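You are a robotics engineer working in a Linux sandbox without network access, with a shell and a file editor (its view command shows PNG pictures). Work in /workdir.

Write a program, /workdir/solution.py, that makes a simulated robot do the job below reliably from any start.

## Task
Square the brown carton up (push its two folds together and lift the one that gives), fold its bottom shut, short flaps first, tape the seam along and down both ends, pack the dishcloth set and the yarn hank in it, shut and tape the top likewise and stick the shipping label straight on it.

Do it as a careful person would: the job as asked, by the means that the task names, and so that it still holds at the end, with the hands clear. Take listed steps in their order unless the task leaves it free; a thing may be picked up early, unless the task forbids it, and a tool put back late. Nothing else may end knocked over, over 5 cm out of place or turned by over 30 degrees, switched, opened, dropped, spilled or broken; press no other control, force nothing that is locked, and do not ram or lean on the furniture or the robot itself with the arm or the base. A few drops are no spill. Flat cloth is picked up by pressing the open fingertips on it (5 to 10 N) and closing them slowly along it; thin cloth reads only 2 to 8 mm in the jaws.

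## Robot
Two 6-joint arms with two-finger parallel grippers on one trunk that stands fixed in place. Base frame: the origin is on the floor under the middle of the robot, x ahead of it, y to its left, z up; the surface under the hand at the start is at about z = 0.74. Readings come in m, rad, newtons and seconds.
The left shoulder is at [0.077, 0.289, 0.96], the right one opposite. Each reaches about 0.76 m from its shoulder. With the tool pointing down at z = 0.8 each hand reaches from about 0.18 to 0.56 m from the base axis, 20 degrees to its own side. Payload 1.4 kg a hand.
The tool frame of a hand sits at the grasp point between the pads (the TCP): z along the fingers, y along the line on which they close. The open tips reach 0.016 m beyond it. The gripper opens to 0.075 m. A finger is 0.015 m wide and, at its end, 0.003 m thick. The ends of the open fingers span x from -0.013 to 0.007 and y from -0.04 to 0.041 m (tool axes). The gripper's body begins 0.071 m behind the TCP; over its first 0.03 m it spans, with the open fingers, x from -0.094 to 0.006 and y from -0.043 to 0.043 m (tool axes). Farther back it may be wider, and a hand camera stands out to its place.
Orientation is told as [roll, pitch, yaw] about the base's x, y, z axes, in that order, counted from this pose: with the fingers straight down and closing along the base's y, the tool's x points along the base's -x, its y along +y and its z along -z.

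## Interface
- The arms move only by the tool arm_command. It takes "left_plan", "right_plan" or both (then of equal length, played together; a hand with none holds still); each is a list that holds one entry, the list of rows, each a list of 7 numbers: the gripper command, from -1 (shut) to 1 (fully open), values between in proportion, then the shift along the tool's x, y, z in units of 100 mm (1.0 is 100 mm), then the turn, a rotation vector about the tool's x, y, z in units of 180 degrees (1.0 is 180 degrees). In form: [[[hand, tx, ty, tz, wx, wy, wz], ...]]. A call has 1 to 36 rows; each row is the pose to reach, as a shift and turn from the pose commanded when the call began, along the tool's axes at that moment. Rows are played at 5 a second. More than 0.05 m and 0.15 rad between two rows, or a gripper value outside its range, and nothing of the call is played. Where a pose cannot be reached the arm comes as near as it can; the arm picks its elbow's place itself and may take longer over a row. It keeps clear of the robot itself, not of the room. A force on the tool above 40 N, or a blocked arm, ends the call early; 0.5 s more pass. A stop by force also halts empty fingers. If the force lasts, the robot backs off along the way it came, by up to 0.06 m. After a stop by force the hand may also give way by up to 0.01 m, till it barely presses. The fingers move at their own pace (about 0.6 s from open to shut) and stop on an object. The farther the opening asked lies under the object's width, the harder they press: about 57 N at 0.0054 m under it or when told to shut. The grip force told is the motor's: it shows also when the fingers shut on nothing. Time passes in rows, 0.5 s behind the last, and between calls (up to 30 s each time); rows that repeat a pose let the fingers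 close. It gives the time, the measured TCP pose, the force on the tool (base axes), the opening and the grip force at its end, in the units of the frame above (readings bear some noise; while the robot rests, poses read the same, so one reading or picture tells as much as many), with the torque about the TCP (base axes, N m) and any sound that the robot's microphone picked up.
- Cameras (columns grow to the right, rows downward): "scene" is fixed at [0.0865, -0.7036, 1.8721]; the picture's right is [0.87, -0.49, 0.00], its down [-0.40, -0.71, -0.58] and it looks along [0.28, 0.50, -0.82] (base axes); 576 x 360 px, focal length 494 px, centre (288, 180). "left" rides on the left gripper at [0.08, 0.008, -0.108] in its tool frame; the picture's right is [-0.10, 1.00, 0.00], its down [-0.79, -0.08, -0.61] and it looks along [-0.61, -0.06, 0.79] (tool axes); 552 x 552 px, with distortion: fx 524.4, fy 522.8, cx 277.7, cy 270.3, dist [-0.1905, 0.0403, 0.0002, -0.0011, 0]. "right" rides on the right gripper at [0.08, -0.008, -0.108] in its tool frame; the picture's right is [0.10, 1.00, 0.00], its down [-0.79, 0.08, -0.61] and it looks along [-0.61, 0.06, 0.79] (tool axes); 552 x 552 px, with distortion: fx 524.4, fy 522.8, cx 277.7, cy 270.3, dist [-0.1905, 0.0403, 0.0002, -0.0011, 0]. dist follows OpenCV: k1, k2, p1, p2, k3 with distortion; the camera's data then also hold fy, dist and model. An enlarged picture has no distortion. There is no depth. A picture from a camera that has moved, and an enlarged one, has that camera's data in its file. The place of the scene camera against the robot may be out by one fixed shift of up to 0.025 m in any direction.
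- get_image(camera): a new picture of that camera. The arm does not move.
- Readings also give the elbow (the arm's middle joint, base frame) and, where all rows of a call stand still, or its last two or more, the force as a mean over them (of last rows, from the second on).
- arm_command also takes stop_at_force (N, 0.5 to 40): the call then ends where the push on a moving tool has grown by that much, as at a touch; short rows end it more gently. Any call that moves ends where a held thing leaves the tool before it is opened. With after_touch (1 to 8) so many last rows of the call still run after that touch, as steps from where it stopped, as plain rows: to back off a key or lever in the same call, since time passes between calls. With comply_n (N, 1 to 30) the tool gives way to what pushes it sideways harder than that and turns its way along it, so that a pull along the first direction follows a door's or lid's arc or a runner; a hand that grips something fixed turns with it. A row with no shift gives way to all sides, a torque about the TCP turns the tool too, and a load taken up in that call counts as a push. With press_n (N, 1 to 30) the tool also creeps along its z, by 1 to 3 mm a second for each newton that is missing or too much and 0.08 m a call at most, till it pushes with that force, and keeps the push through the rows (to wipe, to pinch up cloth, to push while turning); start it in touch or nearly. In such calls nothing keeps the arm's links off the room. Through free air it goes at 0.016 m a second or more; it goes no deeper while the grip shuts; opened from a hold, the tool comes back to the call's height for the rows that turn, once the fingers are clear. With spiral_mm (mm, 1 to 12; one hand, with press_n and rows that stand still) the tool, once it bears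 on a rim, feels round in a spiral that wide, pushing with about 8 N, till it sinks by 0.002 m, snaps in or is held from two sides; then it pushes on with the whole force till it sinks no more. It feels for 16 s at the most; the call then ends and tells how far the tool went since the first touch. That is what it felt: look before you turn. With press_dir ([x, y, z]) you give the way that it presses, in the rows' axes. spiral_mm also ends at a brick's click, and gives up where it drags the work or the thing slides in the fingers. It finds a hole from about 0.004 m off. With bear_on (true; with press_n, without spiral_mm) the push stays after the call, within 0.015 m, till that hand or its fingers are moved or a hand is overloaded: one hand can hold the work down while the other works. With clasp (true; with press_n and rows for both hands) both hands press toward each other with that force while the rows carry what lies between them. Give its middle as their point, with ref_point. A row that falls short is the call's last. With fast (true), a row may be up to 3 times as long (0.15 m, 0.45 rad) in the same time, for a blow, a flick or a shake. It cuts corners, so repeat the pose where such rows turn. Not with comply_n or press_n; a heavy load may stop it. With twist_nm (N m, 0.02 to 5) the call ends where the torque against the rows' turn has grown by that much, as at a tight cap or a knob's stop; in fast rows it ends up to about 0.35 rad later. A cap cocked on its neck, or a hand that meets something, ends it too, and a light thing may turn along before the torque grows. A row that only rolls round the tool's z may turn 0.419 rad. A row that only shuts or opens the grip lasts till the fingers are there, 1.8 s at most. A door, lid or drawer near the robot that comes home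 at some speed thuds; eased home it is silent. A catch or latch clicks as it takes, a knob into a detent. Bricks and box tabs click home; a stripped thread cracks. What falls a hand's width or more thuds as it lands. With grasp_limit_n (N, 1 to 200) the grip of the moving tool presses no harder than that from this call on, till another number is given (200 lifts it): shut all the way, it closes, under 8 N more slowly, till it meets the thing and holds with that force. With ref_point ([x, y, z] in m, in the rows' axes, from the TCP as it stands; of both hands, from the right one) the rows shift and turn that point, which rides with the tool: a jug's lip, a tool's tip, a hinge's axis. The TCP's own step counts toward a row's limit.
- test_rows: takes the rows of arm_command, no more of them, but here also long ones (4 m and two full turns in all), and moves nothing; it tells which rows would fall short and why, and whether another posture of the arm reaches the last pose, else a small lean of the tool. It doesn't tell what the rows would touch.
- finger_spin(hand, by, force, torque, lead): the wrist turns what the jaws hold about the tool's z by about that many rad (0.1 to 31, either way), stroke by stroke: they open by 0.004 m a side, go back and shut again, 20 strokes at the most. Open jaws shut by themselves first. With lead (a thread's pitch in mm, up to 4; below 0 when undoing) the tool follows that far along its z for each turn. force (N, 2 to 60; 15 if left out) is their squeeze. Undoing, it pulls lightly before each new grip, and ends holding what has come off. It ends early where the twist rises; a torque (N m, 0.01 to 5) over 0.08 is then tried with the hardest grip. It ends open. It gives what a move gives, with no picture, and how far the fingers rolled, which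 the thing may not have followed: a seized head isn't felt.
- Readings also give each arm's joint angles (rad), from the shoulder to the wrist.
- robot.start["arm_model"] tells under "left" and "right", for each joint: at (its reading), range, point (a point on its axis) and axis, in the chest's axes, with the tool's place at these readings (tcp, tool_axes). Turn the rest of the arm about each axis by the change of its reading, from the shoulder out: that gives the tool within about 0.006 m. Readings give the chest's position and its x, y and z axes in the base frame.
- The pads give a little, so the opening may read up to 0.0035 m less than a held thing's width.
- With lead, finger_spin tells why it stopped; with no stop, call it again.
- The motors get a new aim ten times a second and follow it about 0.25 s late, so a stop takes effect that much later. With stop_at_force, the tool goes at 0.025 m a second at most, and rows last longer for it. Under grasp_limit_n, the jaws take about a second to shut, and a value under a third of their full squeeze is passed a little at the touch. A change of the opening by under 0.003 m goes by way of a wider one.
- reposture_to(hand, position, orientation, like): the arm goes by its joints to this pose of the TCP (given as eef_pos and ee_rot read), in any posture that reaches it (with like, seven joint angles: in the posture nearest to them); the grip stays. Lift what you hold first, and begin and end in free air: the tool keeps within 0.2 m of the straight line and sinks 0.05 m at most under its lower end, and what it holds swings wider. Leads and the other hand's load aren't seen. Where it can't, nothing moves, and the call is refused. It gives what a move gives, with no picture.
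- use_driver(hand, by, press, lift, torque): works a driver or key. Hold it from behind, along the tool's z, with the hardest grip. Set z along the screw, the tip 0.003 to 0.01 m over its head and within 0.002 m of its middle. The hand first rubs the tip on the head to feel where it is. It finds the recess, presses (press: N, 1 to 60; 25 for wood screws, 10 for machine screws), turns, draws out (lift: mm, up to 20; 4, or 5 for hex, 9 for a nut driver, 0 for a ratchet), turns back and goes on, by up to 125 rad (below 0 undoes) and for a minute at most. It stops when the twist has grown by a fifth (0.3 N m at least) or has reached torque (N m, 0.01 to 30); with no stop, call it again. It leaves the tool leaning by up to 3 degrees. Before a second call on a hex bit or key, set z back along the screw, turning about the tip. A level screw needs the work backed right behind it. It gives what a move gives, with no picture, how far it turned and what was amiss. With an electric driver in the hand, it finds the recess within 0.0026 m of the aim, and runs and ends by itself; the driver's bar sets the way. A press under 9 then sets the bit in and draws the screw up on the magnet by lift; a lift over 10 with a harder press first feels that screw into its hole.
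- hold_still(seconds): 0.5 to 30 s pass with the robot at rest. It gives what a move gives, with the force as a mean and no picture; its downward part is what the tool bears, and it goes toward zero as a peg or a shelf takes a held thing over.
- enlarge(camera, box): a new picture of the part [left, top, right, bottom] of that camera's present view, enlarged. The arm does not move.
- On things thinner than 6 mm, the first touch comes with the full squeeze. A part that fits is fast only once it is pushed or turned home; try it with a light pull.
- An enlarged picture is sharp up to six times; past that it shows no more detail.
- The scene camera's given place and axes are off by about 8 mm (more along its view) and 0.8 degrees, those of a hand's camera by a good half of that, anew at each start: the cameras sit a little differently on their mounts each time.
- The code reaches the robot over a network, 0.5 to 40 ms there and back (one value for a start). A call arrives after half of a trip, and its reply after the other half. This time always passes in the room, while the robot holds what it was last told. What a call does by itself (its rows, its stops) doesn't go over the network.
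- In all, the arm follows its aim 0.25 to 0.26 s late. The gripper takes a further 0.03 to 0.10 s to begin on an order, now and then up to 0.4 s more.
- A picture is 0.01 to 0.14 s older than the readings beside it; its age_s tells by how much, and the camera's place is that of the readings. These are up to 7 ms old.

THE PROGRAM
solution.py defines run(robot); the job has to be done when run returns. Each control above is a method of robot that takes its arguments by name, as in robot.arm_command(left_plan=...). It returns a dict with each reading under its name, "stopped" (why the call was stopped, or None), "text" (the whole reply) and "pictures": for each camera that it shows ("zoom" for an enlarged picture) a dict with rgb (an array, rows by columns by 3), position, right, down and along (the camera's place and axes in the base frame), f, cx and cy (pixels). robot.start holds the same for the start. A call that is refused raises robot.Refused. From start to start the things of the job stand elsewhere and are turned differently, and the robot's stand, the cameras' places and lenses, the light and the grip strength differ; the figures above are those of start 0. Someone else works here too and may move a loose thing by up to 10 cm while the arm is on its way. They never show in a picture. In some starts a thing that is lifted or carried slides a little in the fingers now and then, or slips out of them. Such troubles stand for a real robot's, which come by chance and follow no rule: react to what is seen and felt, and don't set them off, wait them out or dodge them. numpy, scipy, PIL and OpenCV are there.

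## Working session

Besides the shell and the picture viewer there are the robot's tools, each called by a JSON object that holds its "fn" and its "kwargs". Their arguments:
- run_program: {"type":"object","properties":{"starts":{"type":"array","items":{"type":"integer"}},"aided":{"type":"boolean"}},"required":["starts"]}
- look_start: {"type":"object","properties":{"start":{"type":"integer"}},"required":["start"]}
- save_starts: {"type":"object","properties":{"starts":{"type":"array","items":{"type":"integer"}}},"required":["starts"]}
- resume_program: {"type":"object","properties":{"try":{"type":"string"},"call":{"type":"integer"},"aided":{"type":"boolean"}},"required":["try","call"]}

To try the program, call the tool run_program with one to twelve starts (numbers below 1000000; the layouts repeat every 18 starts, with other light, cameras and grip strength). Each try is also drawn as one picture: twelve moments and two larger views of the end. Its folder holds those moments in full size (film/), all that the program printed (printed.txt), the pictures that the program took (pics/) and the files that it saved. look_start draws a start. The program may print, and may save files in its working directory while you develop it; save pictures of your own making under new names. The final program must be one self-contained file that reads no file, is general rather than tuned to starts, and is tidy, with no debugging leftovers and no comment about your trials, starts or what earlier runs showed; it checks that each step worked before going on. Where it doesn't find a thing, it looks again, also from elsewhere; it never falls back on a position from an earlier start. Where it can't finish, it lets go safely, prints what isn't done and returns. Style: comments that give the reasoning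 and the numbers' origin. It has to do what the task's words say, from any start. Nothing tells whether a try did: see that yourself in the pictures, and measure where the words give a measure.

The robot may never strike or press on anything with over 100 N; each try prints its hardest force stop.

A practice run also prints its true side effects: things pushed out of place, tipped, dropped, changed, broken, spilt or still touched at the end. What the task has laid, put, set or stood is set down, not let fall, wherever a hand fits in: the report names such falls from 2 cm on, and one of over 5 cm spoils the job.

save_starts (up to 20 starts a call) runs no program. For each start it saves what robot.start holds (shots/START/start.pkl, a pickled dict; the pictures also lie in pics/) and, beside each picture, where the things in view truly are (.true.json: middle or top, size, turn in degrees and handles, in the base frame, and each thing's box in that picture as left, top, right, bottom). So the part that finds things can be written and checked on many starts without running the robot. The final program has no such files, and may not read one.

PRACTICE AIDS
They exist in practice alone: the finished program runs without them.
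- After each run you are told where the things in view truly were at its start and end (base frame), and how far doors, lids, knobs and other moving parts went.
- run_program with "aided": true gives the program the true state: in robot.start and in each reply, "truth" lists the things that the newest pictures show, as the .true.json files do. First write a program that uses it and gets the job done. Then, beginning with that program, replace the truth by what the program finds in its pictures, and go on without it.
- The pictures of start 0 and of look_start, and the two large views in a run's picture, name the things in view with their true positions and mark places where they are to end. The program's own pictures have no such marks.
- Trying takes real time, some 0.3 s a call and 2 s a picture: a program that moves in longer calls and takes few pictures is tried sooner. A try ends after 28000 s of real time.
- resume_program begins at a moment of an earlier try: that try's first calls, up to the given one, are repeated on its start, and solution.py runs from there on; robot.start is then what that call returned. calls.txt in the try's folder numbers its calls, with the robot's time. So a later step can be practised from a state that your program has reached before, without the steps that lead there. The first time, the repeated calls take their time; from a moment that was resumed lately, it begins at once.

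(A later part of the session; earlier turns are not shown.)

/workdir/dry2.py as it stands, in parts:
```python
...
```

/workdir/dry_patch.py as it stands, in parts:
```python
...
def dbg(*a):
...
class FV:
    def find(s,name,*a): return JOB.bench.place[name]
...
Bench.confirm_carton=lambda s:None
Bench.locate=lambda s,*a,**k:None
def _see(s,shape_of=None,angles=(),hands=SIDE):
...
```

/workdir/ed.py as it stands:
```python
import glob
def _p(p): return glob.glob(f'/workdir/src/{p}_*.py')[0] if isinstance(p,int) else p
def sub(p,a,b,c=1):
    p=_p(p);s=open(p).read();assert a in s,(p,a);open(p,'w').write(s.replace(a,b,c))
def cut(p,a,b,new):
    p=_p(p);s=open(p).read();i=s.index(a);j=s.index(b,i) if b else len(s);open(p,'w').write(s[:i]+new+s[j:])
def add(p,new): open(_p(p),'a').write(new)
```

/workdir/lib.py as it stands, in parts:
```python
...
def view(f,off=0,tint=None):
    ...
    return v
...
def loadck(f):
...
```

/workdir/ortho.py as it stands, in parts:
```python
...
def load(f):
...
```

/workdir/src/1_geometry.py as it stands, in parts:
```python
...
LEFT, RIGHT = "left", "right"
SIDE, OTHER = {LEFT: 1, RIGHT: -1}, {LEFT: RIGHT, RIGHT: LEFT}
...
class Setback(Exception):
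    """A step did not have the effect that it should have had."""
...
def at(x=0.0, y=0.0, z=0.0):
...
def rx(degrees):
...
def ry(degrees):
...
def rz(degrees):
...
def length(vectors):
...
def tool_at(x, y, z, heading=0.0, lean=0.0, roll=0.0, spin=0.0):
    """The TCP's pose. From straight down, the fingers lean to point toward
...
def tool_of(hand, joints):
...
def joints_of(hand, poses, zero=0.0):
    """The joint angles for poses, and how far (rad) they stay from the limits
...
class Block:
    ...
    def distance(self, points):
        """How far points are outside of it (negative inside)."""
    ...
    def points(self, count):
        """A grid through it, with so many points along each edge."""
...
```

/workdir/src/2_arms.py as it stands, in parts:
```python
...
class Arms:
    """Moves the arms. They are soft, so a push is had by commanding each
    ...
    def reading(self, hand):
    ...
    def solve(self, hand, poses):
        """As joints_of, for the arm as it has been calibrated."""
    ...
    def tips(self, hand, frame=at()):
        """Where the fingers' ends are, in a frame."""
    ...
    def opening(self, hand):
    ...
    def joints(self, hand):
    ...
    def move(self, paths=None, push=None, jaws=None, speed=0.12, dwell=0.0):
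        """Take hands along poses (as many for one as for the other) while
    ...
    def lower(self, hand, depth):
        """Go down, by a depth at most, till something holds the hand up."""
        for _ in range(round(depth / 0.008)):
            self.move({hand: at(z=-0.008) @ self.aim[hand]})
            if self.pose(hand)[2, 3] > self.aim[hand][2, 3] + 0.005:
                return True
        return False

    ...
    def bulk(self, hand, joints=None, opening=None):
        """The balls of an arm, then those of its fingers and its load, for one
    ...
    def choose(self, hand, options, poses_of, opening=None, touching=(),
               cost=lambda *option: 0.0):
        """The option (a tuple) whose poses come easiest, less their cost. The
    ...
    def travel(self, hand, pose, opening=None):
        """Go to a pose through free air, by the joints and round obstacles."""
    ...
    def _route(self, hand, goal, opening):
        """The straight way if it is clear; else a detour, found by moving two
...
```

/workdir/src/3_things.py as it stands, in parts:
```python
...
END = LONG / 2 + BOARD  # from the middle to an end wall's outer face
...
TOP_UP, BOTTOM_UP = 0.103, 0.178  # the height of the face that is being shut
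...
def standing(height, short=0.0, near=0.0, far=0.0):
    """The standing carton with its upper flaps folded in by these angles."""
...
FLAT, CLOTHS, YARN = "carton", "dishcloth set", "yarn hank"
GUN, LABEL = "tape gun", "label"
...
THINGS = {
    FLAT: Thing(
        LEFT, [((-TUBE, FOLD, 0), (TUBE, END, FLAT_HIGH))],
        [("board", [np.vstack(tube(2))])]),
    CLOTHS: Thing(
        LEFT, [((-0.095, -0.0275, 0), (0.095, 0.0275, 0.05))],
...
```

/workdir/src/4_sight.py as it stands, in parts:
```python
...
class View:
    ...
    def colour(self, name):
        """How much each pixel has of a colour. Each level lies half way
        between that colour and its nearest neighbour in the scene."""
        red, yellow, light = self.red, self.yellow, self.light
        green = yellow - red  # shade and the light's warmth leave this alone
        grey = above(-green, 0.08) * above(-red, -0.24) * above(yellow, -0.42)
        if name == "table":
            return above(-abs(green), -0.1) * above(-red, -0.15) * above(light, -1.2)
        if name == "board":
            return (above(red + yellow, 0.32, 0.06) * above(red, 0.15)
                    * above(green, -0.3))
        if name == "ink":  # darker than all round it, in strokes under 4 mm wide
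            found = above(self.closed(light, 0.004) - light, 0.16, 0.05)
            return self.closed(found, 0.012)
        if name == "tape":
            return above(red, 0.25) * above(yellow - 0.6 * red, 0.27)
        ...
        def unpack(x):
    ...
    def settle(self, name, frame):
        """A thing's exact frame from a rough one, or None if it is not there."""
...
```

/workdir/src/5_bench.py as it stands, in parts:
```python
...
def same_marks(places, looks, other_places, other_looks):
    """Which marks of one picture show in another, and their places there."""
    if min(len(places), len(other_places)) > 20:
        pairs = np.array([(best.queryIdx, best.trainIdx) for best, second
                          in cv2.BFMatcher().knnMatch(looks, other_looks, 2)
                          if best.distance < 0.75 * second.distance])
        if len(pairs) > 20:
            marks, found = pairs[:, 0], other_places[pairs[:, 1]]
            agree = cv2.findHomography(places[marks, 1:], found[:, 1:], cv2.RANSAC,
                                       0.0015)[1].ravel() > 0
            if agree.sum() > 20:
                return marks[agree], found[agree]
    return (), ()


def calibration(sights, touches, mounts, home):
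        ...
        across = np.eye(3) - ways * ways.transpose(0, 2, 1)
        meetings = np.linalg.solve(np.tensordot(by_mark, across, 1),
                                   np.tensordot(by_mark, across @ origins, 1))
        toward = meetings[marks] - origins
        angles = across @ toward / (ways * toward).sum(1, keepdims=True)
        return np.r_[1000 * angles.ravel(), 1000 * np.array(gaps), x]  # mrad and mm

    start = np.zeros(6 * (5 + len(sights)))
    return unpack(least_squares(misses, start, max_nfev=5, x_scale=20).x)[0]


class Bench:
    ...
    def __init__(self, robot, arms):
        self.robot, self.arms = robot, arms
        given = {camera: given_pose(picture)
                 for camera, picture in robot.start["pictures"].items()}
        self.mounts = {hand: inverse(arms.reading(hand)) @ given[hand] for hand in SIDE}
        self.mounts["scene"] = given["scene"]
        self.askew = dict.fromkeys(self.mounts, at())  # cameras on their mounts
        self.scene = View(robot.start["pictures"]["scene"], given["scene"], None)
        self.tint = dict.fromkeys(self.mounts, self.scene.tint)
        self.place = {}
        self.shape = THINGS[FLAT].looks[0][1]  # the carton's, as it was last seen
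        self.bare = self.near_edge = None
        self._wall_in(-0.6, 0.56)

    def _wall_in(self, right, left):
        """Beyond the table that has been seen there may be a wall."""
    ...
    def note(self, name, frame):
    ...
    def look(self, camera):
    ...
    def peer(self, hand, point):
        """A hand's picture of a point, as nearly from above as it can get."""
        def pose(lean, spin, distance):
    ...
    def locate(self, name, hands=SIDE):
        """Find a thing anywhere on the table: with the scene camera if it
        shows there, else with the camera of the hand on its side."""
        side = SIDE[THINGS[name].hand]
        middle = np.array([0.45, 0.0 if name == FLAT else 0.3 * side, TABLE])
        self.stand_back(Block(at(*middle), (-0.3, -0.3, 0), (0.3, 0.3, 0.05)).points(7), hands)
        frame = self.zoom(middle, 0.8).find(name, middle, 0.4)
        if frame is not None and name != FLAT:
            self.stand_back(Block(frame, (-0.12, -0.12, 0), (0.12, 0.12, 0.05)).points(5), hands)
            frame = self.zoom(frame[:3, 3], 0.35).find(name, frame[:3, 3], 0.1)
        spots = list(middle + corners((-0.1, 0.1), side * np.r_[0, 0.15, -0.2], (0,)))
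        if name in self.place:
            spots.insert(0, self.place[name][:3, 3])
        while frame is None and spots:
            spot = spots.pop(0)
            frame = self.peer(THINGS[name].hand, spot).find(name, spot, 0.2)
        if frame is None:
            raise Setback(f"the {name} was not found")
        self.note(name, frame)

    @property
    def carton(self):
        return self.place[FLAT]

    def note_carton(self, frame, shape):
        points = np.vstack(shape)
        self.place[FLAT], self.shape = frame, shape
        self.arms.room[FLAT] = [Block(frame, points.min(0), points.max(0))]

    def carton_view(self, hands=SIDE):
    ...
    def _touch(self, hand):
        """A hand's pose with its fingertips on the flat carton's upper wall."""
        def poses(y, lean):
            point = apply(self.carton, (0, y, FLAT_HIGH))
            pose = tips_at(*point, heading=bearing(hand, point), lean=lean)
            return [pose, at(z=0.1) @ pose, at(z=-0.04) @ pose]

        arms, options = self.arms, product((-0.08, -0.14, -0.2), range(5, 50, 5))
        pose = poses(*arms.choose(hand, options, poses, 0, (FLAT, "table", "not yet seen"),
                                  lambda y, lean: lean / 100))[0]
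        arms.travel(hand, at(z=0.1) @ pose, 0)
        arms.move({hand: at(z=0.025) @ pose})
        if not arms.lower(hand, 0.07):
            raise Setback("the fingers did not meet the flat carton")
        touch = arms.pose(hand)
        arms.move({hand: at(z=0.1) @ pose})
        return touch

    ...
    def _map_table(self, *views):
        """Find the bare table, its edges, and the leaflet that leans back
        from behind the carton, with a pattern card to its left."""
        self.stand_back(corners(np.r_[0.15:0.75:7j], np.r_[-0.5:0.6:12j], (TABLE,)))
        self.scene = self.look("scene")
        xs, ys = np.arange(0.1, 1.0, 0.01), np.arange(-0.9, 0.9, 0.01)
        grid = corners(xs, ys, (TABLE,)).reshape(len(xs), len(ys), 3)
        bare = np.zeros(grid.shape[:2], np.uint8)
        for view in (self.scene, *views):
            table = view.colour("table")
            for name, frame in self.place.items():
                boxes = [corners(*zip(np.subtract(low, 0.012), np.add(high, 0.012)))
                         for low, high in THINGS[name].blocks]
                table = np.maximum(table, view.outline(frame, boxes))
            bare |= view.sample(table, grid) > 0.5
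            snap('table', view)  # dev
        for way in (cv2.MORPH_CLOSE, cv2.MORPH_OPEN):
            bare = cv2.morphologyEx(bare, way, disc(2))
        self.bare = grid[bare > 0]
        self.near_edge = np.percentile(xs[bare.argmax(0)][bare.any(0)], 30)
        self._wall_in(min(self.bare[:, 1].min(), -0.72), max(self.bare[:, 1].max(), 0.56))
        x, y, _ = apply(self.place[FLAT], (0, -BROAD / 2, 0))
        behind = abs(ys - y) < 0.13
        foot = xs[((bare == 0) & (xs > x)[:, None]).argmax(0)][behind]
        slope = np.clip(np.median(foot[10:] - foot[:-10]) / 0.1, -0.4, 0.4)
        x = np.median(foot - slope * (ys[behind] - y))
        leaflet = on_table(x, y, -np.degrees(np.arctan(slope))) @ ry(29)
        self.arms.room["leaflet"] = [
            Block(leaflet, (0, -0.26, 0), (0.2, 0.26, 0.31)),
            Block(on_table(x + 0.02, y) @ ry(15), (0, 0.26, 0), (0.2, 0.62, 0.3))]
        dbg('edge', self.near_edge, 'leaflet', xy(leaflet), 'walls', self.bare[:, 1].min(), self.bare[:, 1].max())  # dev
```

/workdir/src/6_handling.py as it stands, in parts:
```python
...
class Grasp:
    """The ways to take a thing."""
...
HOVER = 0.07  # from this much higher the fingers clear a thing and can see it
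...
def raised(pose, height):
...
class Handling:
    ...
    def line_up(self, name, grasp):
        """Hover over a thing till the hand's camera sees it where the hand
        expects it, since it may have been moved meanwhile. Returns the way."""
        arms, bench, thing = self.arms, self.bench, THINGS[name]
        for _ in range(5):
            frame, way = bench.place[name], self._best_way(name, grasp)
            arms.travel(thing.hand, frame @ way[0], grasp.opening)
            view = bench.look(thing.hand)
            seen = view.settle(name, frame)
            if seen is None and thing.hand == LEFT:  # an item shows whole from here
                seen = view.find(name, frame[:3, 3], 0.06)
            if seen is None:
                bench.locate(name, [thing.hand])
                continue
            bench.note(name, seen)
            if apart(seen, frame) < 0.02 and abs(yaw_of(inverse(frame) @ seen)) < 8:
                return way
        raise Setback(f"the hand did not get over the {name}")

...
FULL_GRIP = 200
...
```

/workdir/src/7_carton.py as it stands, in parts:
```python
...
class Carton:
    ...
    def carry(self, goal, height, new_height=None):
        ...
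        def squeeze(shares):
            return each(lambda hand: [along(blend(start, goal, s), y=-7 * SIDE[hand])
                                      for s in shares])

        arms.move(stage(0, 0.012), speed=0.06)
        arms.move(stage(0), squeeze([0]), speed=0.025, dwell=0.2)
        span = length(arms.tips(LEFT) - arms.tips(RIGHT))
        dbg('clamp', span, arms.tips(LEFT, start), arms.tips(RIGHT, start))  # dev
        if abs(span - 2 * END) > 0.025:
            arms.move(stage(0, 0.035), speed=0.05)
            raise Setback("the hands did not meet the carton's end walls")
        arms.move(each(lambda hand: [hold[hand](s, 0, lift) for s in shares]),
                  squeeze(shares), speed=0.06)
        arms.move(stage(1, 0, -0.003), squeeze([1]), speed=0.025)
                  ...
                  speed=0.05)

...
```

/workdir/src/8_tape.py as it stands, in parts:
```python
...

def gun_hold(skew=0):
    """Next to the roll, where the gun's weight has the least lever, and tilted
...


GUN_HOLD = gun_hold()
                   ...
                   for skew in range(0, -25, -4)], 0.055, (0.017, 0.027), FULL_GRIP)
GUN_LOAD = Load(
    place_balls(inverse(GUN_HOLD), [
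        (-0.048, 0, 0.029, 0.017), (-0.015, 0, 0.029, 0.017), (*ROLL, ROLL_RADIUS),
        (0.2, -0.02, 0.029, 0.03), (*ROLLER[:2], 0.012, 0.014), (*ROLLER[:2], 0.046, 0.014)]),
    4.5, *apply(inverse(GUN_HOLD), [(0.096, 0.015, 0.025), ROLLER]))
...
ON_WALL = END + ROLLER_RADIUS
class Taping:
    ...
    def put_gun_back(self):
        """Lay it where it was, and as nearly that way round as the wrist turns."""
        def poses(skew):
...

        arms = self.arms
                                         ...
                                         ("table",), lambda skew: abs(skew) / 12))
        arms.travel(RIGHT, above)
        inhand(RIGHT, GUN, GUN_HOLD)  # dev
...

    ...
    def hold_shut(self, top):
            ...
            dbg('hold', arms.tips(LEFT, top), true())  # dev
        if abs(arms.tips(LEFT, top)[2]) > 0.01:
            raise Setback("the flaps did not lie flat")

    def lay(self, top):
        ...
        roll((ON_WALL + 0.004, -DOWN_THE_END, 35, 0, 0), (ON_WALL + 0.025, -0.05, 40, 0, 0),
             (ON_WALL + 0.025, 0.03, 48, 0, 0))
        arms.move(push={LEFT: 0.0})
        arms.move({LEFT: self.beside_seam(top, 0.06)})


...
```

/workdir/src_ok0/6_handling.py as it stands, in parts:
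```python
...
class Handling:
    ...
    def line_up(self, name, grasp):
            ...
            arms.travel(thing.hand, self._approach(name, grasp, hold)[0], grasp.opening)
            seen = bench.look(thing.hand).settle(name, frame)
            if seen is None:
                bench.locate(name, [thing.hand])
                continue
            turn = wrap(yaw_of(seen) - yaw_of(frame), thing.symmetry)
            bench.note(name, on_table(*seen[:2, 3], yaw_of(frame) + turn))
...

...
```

```bash
cd /workdir && python3 - <<'EOF'
from lib import *
d='runs/063_start13';j=loadck(d+'/ck7');a=j.arms
L=pickle.load(open(d+'/log.pkl','rb'))
r=[x[3] for x in L if x[0]==300][0];a.reply=r
for g in SIDE: a.aim[g]=a.pose(g);a.jaws[g]=0;print(g,r[g+'_joint angles'],r[g+'_eef_pos'],r[g+'_elbow'])
a.load[RIGHT]=GUN_LOAD;del a.room[GUN];j.bench.note_carton(j.bench.carton,standing(BOTTOM_UP,90,90,90))
goal=joints_of(RIGHT,raised(j.bench.place[GUN]@GUN_HOLD,HOVER))[0];route=a._route(RIGHT,goal,0)
O=a.bulk(LEFT)
for q in [a.joints(RIGHT),*route[:3]]:
    B=a.bulk(RIGHT,q)[:45];D=length(B[:,None,:3]-O[None,:,:3])-B[:,None,3]-O[None,:,3]
    print(tool_of(RIGHT,q)[:3,3],[(int(i),int(D[i].argmin()),round(D[i].min(),3)) for i in np.argsort(D.min(1))[:7]])
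EOF
ls runs/063_start13/pics | tail -3; rm -f v/a.png; python3 mont.py v/a.png 2 700 runs/063_start13/film/11* $(ls runs/063_start13/pics/*zoom.png | tail -1)
```

```text
left [0.398, 0.808, 0.0, 0.709, 1.396, 1.127, -0.063] [0.4576, 0.0581, 0.986] [0.254, 0.2179, 1.1421]
right [1.503, 0.026, 0.0, 1.995, -0.286, 2.225, -0.693] [0.214, 0.1449, 1.107] [0.0619, -0.273, 1.2241]
[0.213 0.147 1.109] [(23, 2, np.float64(0.037)), (34, 2, np.float64(0.038)), (24, 2, np.float64(0.043)), (35, 2, np.float64(0.045)), (26, 2, np.float64(0.049)), (37, 2, np.float64(0.052)), (29, 2, np.float64(0.057))]
[0.231 0.136 1.124] [(23, 3, np.float64(0.042)), (34, 3, np.float64(0.042)), (24, 3, np.float64(0.048)), (35, 3, np.float64(0.048)), (26, 3, np.float64(0.053)), (37, 3, np.float64(0.054)), (29, 3, np.float64(0.059))]
[0.248 0.123 1.14 ] [(23, 3, np.float64(0.051)), (34, 3, np.float64(0.052)), (24, 3, np.float64(0.055)), (35, 3, np.float64(0.057)), (26, 3, np.float64(0.057)), (29, 3, np.float64(0.059)), (37, 3, np.float64(0.061))]
[0.264 0.108 1.155] [(34, 5, np.float64(0.066)), (23, 3, np.float64(0.067)), (29, 3, np.float64(0.067)), (26, 3, np.float64(0.069)), (24, 3, np.float64(0.07)), (35, 3, np.float64(0.072)), (33, 3, np.float64(0.073))]
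337_zoom.png
339_zoom.json
339_zoom.png
```

View /workdir/v/a.png

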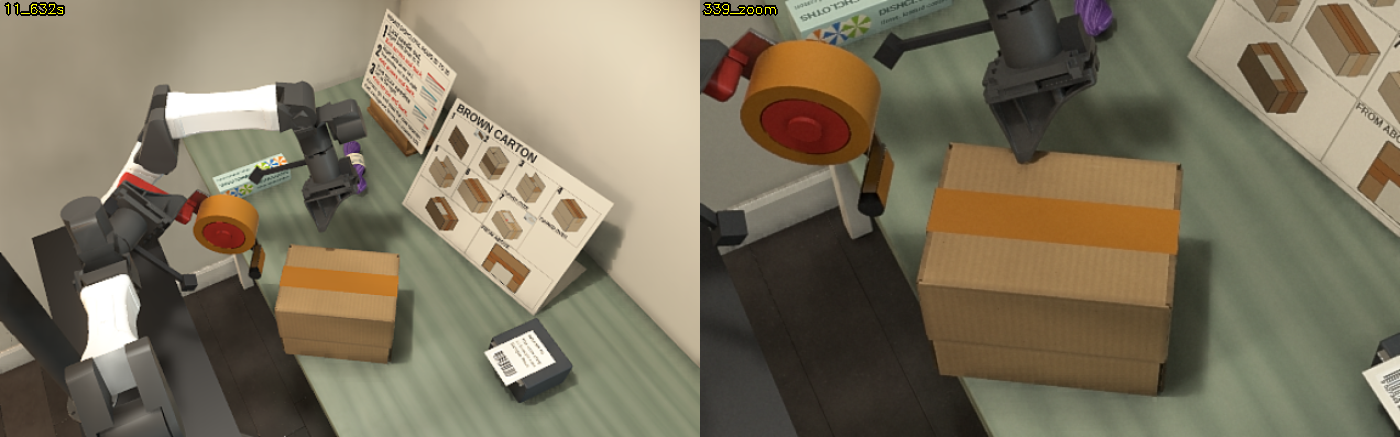

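```bash
cd /workdir && python3 - <<'EOF'
from lib import *
best={}
for d in sorted(glob.glob('runs/06[0-3]*')):
  L=pickle.load(open(d+'/log.pkl','rb'))
  class Rb: start=L[0][3]
  a=Arms(Rb)
  for n,name,w,r in L:
    if 'left_eef_pos' not in r or name!='arm_command': continue
    a.reply=r;hit=any('out of reach' in k and 'body' in str(v) for k,v in r.items())
    for h in SIDE:
        a.aim[h]=a.reading(h);a.jaws[h]=a.opening(h);B=a.bulk(h);D=a.room['robot'][0].distance(B[:,:3])-B[:,3];i=int(D.argmin())
        if D[i]<best.get((i,hit),(.03,))[0]: best[i,hit]=(round(D[i],3),d[5:],n,h,B[i],w[-40:])
for k in sorted(best): print(k,*best[k])
EOF
grep -h 'stopped' runs/063_start13/out.txt | cut -c1-250; grep -l "robot's body" runs/06[23]*/out.txt
```

```text
(0, False) 0.012 062_start7 258 left [0.169 0.35  0.952 0.045] olds_together:1554>squeeze:1539>_run:387
(8, False) 0.03 063_start10 326 left [0.211 0.29  0.924 0.04 ] mpt:2010>tumble:2110>carry:1705>_run:406
(13, False) 0.007 063_start10 452 right [0.139 0.097 0.924 0.017] 10>tape:2142>lay:1910>roll:1892>_run:406
(22, False) -0.01 061_start0 411 right [0.155 0.004 0.896 0.02 ] tape:1970>lay:1780>roll:1763>_run:386
(22, True) 0.021 062_start2 139 left [0.186 0.215 0.858 0.02 ] :2014>lay_ready:2007>slide:1485>_run:387
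(33, False) 0.011 063_start14 274 right [ 0.17  -0.223  0.879  0.014] t:2016>let_go:2024>back_off:428>_run:406
(33, True) 0.012 063_start14 252 right [ 0.171 -0.217  0.881  0.014] :415>_run:415>_run:415>_run:415>_run:406
(38, True) 0.006 062_start6 354 left [ 0.162 -0.066  0.902  0.011] ke:1332>line_up:1317>travel:526>_run:387
[137] !! attempt:2010>square_up:2101>push_folds_together:1602>_run:406 stopped stopped in row 6 (right hand): the force on the tool passed its limit at 40 N (the readings are from after the stop); the commande
runs/062_start2/out.txt
runs/062_start6/out.txt
runs/063_start14/out.txt
```

```bash
cd /workdir && grep -B3 'blocked' runs/063_start9/out.txt | cut -c1-200 | head -5; cat > /tmp/e.py <<'EOF'
from ed import *
# touch
sub(2,'''            self.move({hand: at(z=-0.008) @ self.aim[hand]})
            if self.pose(hand)[2, 3] > self.aim[hand][2, 3] + 0.005:
                return True
''','''            before = self.pose(hand)[2, 3]
            self.move({hand: at(z=-0.008) @ self.aim[hand]})
            if self.pose(hand)[2, 3] > max(self.aim[hand][2, 3] + 0.005, before - 0.003):
                return True
''')
sub(5,'''        pose = poses(*arms.choose(hand, options, poses, 0, (FLAT, "table", "not yet seen"),
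                                  lambda y, lean: lean / 100))[0]
''','''        pose = poses(*max(options, key=lambda option: min(
            arms.solve(hand, poses(*option))[1].min(), 0.3) - option[1] / 300))[0]
''')
sub(5,'''        if len(pairs) > 20:
            marks, found''','''        if len(pairs) > 20:
            pairs = pairs[np.unique(pairs[:, 1], return_index=True)[1]]  # one to one
        if len(pairs) > 20:
            marks, found''')
sub(5,'''            if agree.sum() > 20:''','''            if agree.sum() > 20 and found[agree, 1:].std(0).min() > 0.015:''')
sub(5,'''    return unpack(least_squares(misses, start, max_nfev=5, x_scale=20).x)[0]
''','''    best = least_squares(misses, start, max_nfev=5, x_scale=20)
    dbg('calcost', best.cost, abs(best.fun).max(), best.fun[-len(start) - 8:-len(start)])  # dev
    if abs(best.fun).max() > 8:
        raise Setback("the calibration did not add up")
    return unpack(best.x)[0]
''')
sub(4,'''above(-red, -0.15) * above(light, -1.2)''','''above(-red, -0.15) * above(light, -0.85)''')
sub(5,'''            table = view.colour("table")
''','''            table = view.colour("table") + view.colour("purple")  # the yarn may hide its foot
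''')
sub(5,'''        self._wall_in(min(self.bare[:, 1].min(), -0.72), max(self.bare[:, 1].max(), 0.56))
''','''        spanned = ys[bare.sum(0) > 8]
        self._wall_in(spanned.min(initial=-0.72), spanned.max(initial=0.55))
''')
sub(5,'''self._wall_in(-0.6, 0.56)''','''self._wall_in(-0.6, 0.55)''')
sub(5,"""'walls', self.bare[:, 1].min(), self.bare[:, 1].max())""","""'walls', spanned.min(), spanned.max())""")
sub(6,'''            view = bench.look(thing.hand)
            seen = view.settle(name, frame)
            if seen is None and thing.hand == LEFT:  # an item shows whole from here
                seen = view.find(name, frame[:3, 3], 0.06)
            if seen is None:
                bench.locate(name, [thing.hand])
                continue
''','''            seen = bench.look(thing.hand).settle(name, frame)
            if seen is None:
                bench.find_again(name)
                continue
''')
sub(5,'''        if name in self.place:
            spots.insert(0, self.place[name][:3, 3])
''','')
sub(5,'''    @property
    def carton(self):''','''    def find_again(self, name):
        """Look for a thing round its last place first, with one arm only."""
        hand, point = THINGS[name].hand, self.arms.room[name][-1].points(2).mean(0)
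        frame = self.peer(hand, point).find(name, self.place[name][:3, 3], 0.14)
        if frame is None:
            self.locate(name, [hand])
        else:
            self.note(name, frame)

    @property
    def carton(self):''')
sub(7,'''        if abs(span - 2 * END) > 0.025:''','''        if not -0.02 < span - 2 * END < 0.045:  # steep fingers bear with their flanks''')
cut(8,'''def gun_hold(''','''GUN_LOAD = ''','''def gun_way(skew=0, roll=0):
    """Down to the handle next to the roll, where the gun's weight has the least
    lever, and tilted so that the wrist stays above the robot's beam while taping.
    A wrist that cannot turn far enough takes it askew, and a hand that is close
    to the beam leans away from that; the jaws then set the gun straight."""
    line = at(0.036, 0, 0.029) @ rx(roll)
    return [line @ tool_at(0, 0, z - 0.008, spin=180 + skew) @ ry(13) for z in (HOVER, 0)]


GUN_HOLD = gun_way()[-1]
GUN_GRASP = Grasp([(abs(skew) / 12 + abs(roll) / 30, gun_way(skew, roll))
                   for skew, roll in product(range(0, -25, -4), range(-15, 16, 5))],
                  0.05, (0.017, 0.029), FULL_GRIP)
''')
cut(8,'''        """Lay it where it was, and as nearly''','''        arms.travel(RIGHT, above)''','''        """Lay it where it was, as nearly as the wrist turns and the beam allows."""
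        def poses(skew, ahead):
            pose = at(ahead) @ self.bench.place[GUN] @ at(0.09) @ rz(skew) @ at(-0.09) @ GUN_HOLD
            return [raised(pose, HOVER), pose]

        arms, options = self.arms, product(range(0, -25, -2), (0, 0.012, 0.024))
        above, down = poses(*arms.choose(RIGHT, options, poses, GUN_GRASP.opening, ("table",),
                                         lambda skew, ahead: abs(skew) / 12 + 20 * ahead))
''')
sub(8,'''             (ON_WALL + 0.025, 0.03, 48, 0, 0))
''','''             (ON_WALL + 0.025, 0.02, 42, 0, 0), (ON_WALL, 0.06, 25, 0, 0))
''')
sub(8,'''        if abs(arms.tips(LEFT, top)[2]) > 0.01:''','''        if abs(arms.tips(LEFT, top)[2]) > 0.016:''')
EOF
PYTHONPATH=. python3 /tmp/e.py && python3 build.py && sed -i 's/^Bench.locate=/Bench.find_again=Bench.locate=/' dry_patch.py && for s in 13 14; do (python3 dry2.py runs/063_start$s/ck7 | grep -E 'TIGHT (7|16|18)|FAILED|DONE|spots|Error|File|SETBACK|_best_way.* r |put_gun_back.* r |stick' | cut -c1-170 > /tmp/d$s.txt) & done; wait; cat /tmp/d1[34].txt; cat /tmp/t8.py
```

```text
[162] sq 2 6 [-0.001  0.111  0.001] [-0.003 -0.263  0.001] 2.9 -5.4  2 b
[163] sq 8 14 [-0.001  0.111  0.001] [-0.004 -0.264  0.011] 11.0 -11.5  2 b
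[164] sq 22 19 [0.    0.111 0.001] [-0.009 -0.255  0.05 ] 17.5 -16.9  21 
[165] !! mpt:2010>square_up:2101>push_folds_together:1624>squeeze:1611>_run:406 stopped stopped in row 6 (right hand): the arm was blocked; the commanded pose is now the measured one
[165] SETBACK square_up:2101>push_folds_together:1624>squeeze:1611 stopped in row 6 (right hand): the arm was blocked; the commanded pose is now the measured one T mid(.47,.052,.747,-3.1) fw[.474,.127
UNKNOWN lastindex _play 480
UNKNOWN cost calibration 1023
[269]  choose _best_way:1347 r [0.0, (0.036, 0.0, -0.0)] spare 0.28 gap 0.024 carton 0.1s
[288]  choose put_gun_back:1844 r [0.0, 0.0] spare 0.28 gap 0.024 carton 0.0s
[404]  choose _best_way:1347 r [0.0, (0.036, 0.0, -0.0)] spare 0.28 gap 0.020 carton 0.1s
[423]  choose put_gun_back:1844 r [0.0, 0.0] spare 0.28 gap 0.020 carton 0.0s
[440] == STEP 18 sticking the label on t 488.5 cpu 34
[440]  choose stick:1934 r [-90.0] spare 0.44 gap 0.009 tape gun 0.0s
[440]  choose _best_way:1347 r [0.0, (-0.056, 0.0, 90.0)] spare 0.44 gap 0.009 tape gun 0.0s
[444] WARN route attempt:2003>label:2148>stick:1944>travel:560 right label -0.0064 ends -0.0085 22 0.7483
[459] == DONE t 537.8 T wall 00
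[459] TIGHT 7 lay:1900>roll:1885 right spare 0.85  gap 0.003 arm
[459] TIGHT 7 lay:1901>roll:1885 right spare 0.85  gap 0.007 robot
[459] TIGHT 7 lay:1903>roll:1885 right spare 0.77  gap 0.007 robot
[459] TIGHT 16 lay:1900>roll:1885 right spare 0.68  gap 0.003 arm
[459] TIGHT 16 lay:1901>roll:1885 right spare 0.64  gap 0.008 robot
[459] TIGHT 16 lay:1903>roll:1885 right spare 0.48  gap 0.008 robot
[459] TIGHT 18 label:2148>stick:1941 right spare 0.44  gap -0.001 label
[459] TIGHT 18 stick:1944>travel:561 right spare 0.48  gap -0.006 label
[242]  choose _best_way:1347 r [0.167, (0.036, -0.001, 1.2)] spare 0.30 gap 0.008 robot 0.1s
[262]  choose put_gun_back:1844 r [0.0, 0.024] spare 0.32 gap 0.028 robot 0.0s
[370]  choose _best_way:1347 r [0.0, (0.036, 0.0, -0.0)] spare 0.32 gap 0.028 tape gun 0.1s
[390]  choose put_gun_back:1844 r [0.0, 0.0] spare 0.32 gap 0.028 robot 0.0s
[406] == STEP 18 sticking the label on t 468.0 cpu 32
[406] WARN choose stick:1934 r [-90.0] spare -0.30 gap -0.008 robot 0.0s
[406] WARN choose _best_way:1347 r [0.0, (-0.056, 0.0, 90.0)] spare -0.30 gap -0.008 robot 0.0s
[410] WARN route attempt:2003>label:2148>stick:1944>travel:560 right label -0.0002 ends -0.0113 30 1.1462
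[425] == DONE t 521.1 T wall 00
[425] TIGHT 7 lay:1900>roll:1885 right spare 0.78  gap 0.003 arm
[425] TIGHT 7 lay:1901>roll:1885 right spare 0.67  gap -0.020 robot
[425] TIGHT 7 lay:1903>roll:1885 right spare 0.67  gap -0.020 robot
[425] TIGHT 7 lay:1905>roll:1885 right spare 0.69  gap -0.014 robot
[425] TIGHT 7 lay:1906>roll:1885 right spare 0.73  gap -0.010 robot
[425] TIGHT 16 lay:1900>roll:1885 right spare 0.63  gap 0.003 arm
[425] TIGHT 16 lay:1901>roll:1885 right spare 0.67  gap -0.028 robot
[425] TIGHT 16 lay:1903>roll:1885 right spare 0.52  gap -0.028 robot
[425] TIGHT 16 lay:1905>roll:1885 right spare 0.54  gap -0.022 robot
[425] TIGHT 16 lay:1906>roll:1885 right spare 0.61  gap -0.018 robot
[425] TIGHT 18 stick:1939>take:1377 right spare -0.30 [ 0.2   0.06  2.97 -0.64  2.05  1.85] gap -0.014 robot
[425] TIGHT 18 label:2148>stick:1941 right spare -0.02 [ 0.15 -0.28  3.   -0.54  2.01  1.83] gap -0.002 robot
[425] TIGHT 18 stick:1944>travel:561 right spare 0.06  gap -0.000 label
import sys;sys.path.insert(0,'/workdir')
from lib import *
ims=[]
for d in sys.argv[1:]:
    job=loadck(d+'/ck1');b=job.bench;im=cv2.imread(sorted(glob.glob(d+'/pics/*_scene.png'))[-1])
    for p in b.scene.pixels(b.bare[::3]): cv2.circle(im,tuple(map(int,p)),0,(0,0,255),-1)
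    for blk in job.arms.room['robot'][:1]+job.arms.room['leaflet']:
        cv2.polylines(im,[cv2.convexHull(np.int32(b.scene.pixels(apply(blk.frame,corners(*zip(np.maximum(blk.low,(-9,-9,.8 if blk.low[0]<0 else -9)),blk.high))))))],True,(0,255,255))
    ims.append(im)
ims+=[0*ims[0]]*(-len(ims)%3)
cv2.imwrite('v/a.png',np.vstack([np.hstack(ims[i:i+3]) for i in range(0,len(ims),3)]))
```

```bash
cd /workdir && ls && wc -l src/*.py && ls runs | tail -20
```

```text
build.py
dev.py
dry.py
dry2.py
dry_extra.py
dry_patch.py
ed.py
exp
feat.py
last.sh
lib.py
mont.py
ortho.py
pics
pr.sh
runs
scan
shots
solution.py
spare.py
src
src_ok0
start0
v
w.sh
xb.py
   270 src/1_geometry.py
   350 src/2_arms.py
   103 src/3_things.py
   232 src/4_sight.py
   359 src/5_bench.py
   177 src/6_handling.py
   304 src/7_carton.py
   165 src/8_tape.py
   205 src/9_job.py
   192 src/x0.py
  2357 total
060_start0
061_start0
062_start1
062_start2
062_start3
062_start4
062_start5
062_start6
062_start7
062_start8
063_start1
063_start10
063_start11
063_start12
063_start13
063_start14
063_start15
063_start16
063_start17
063_start9
```

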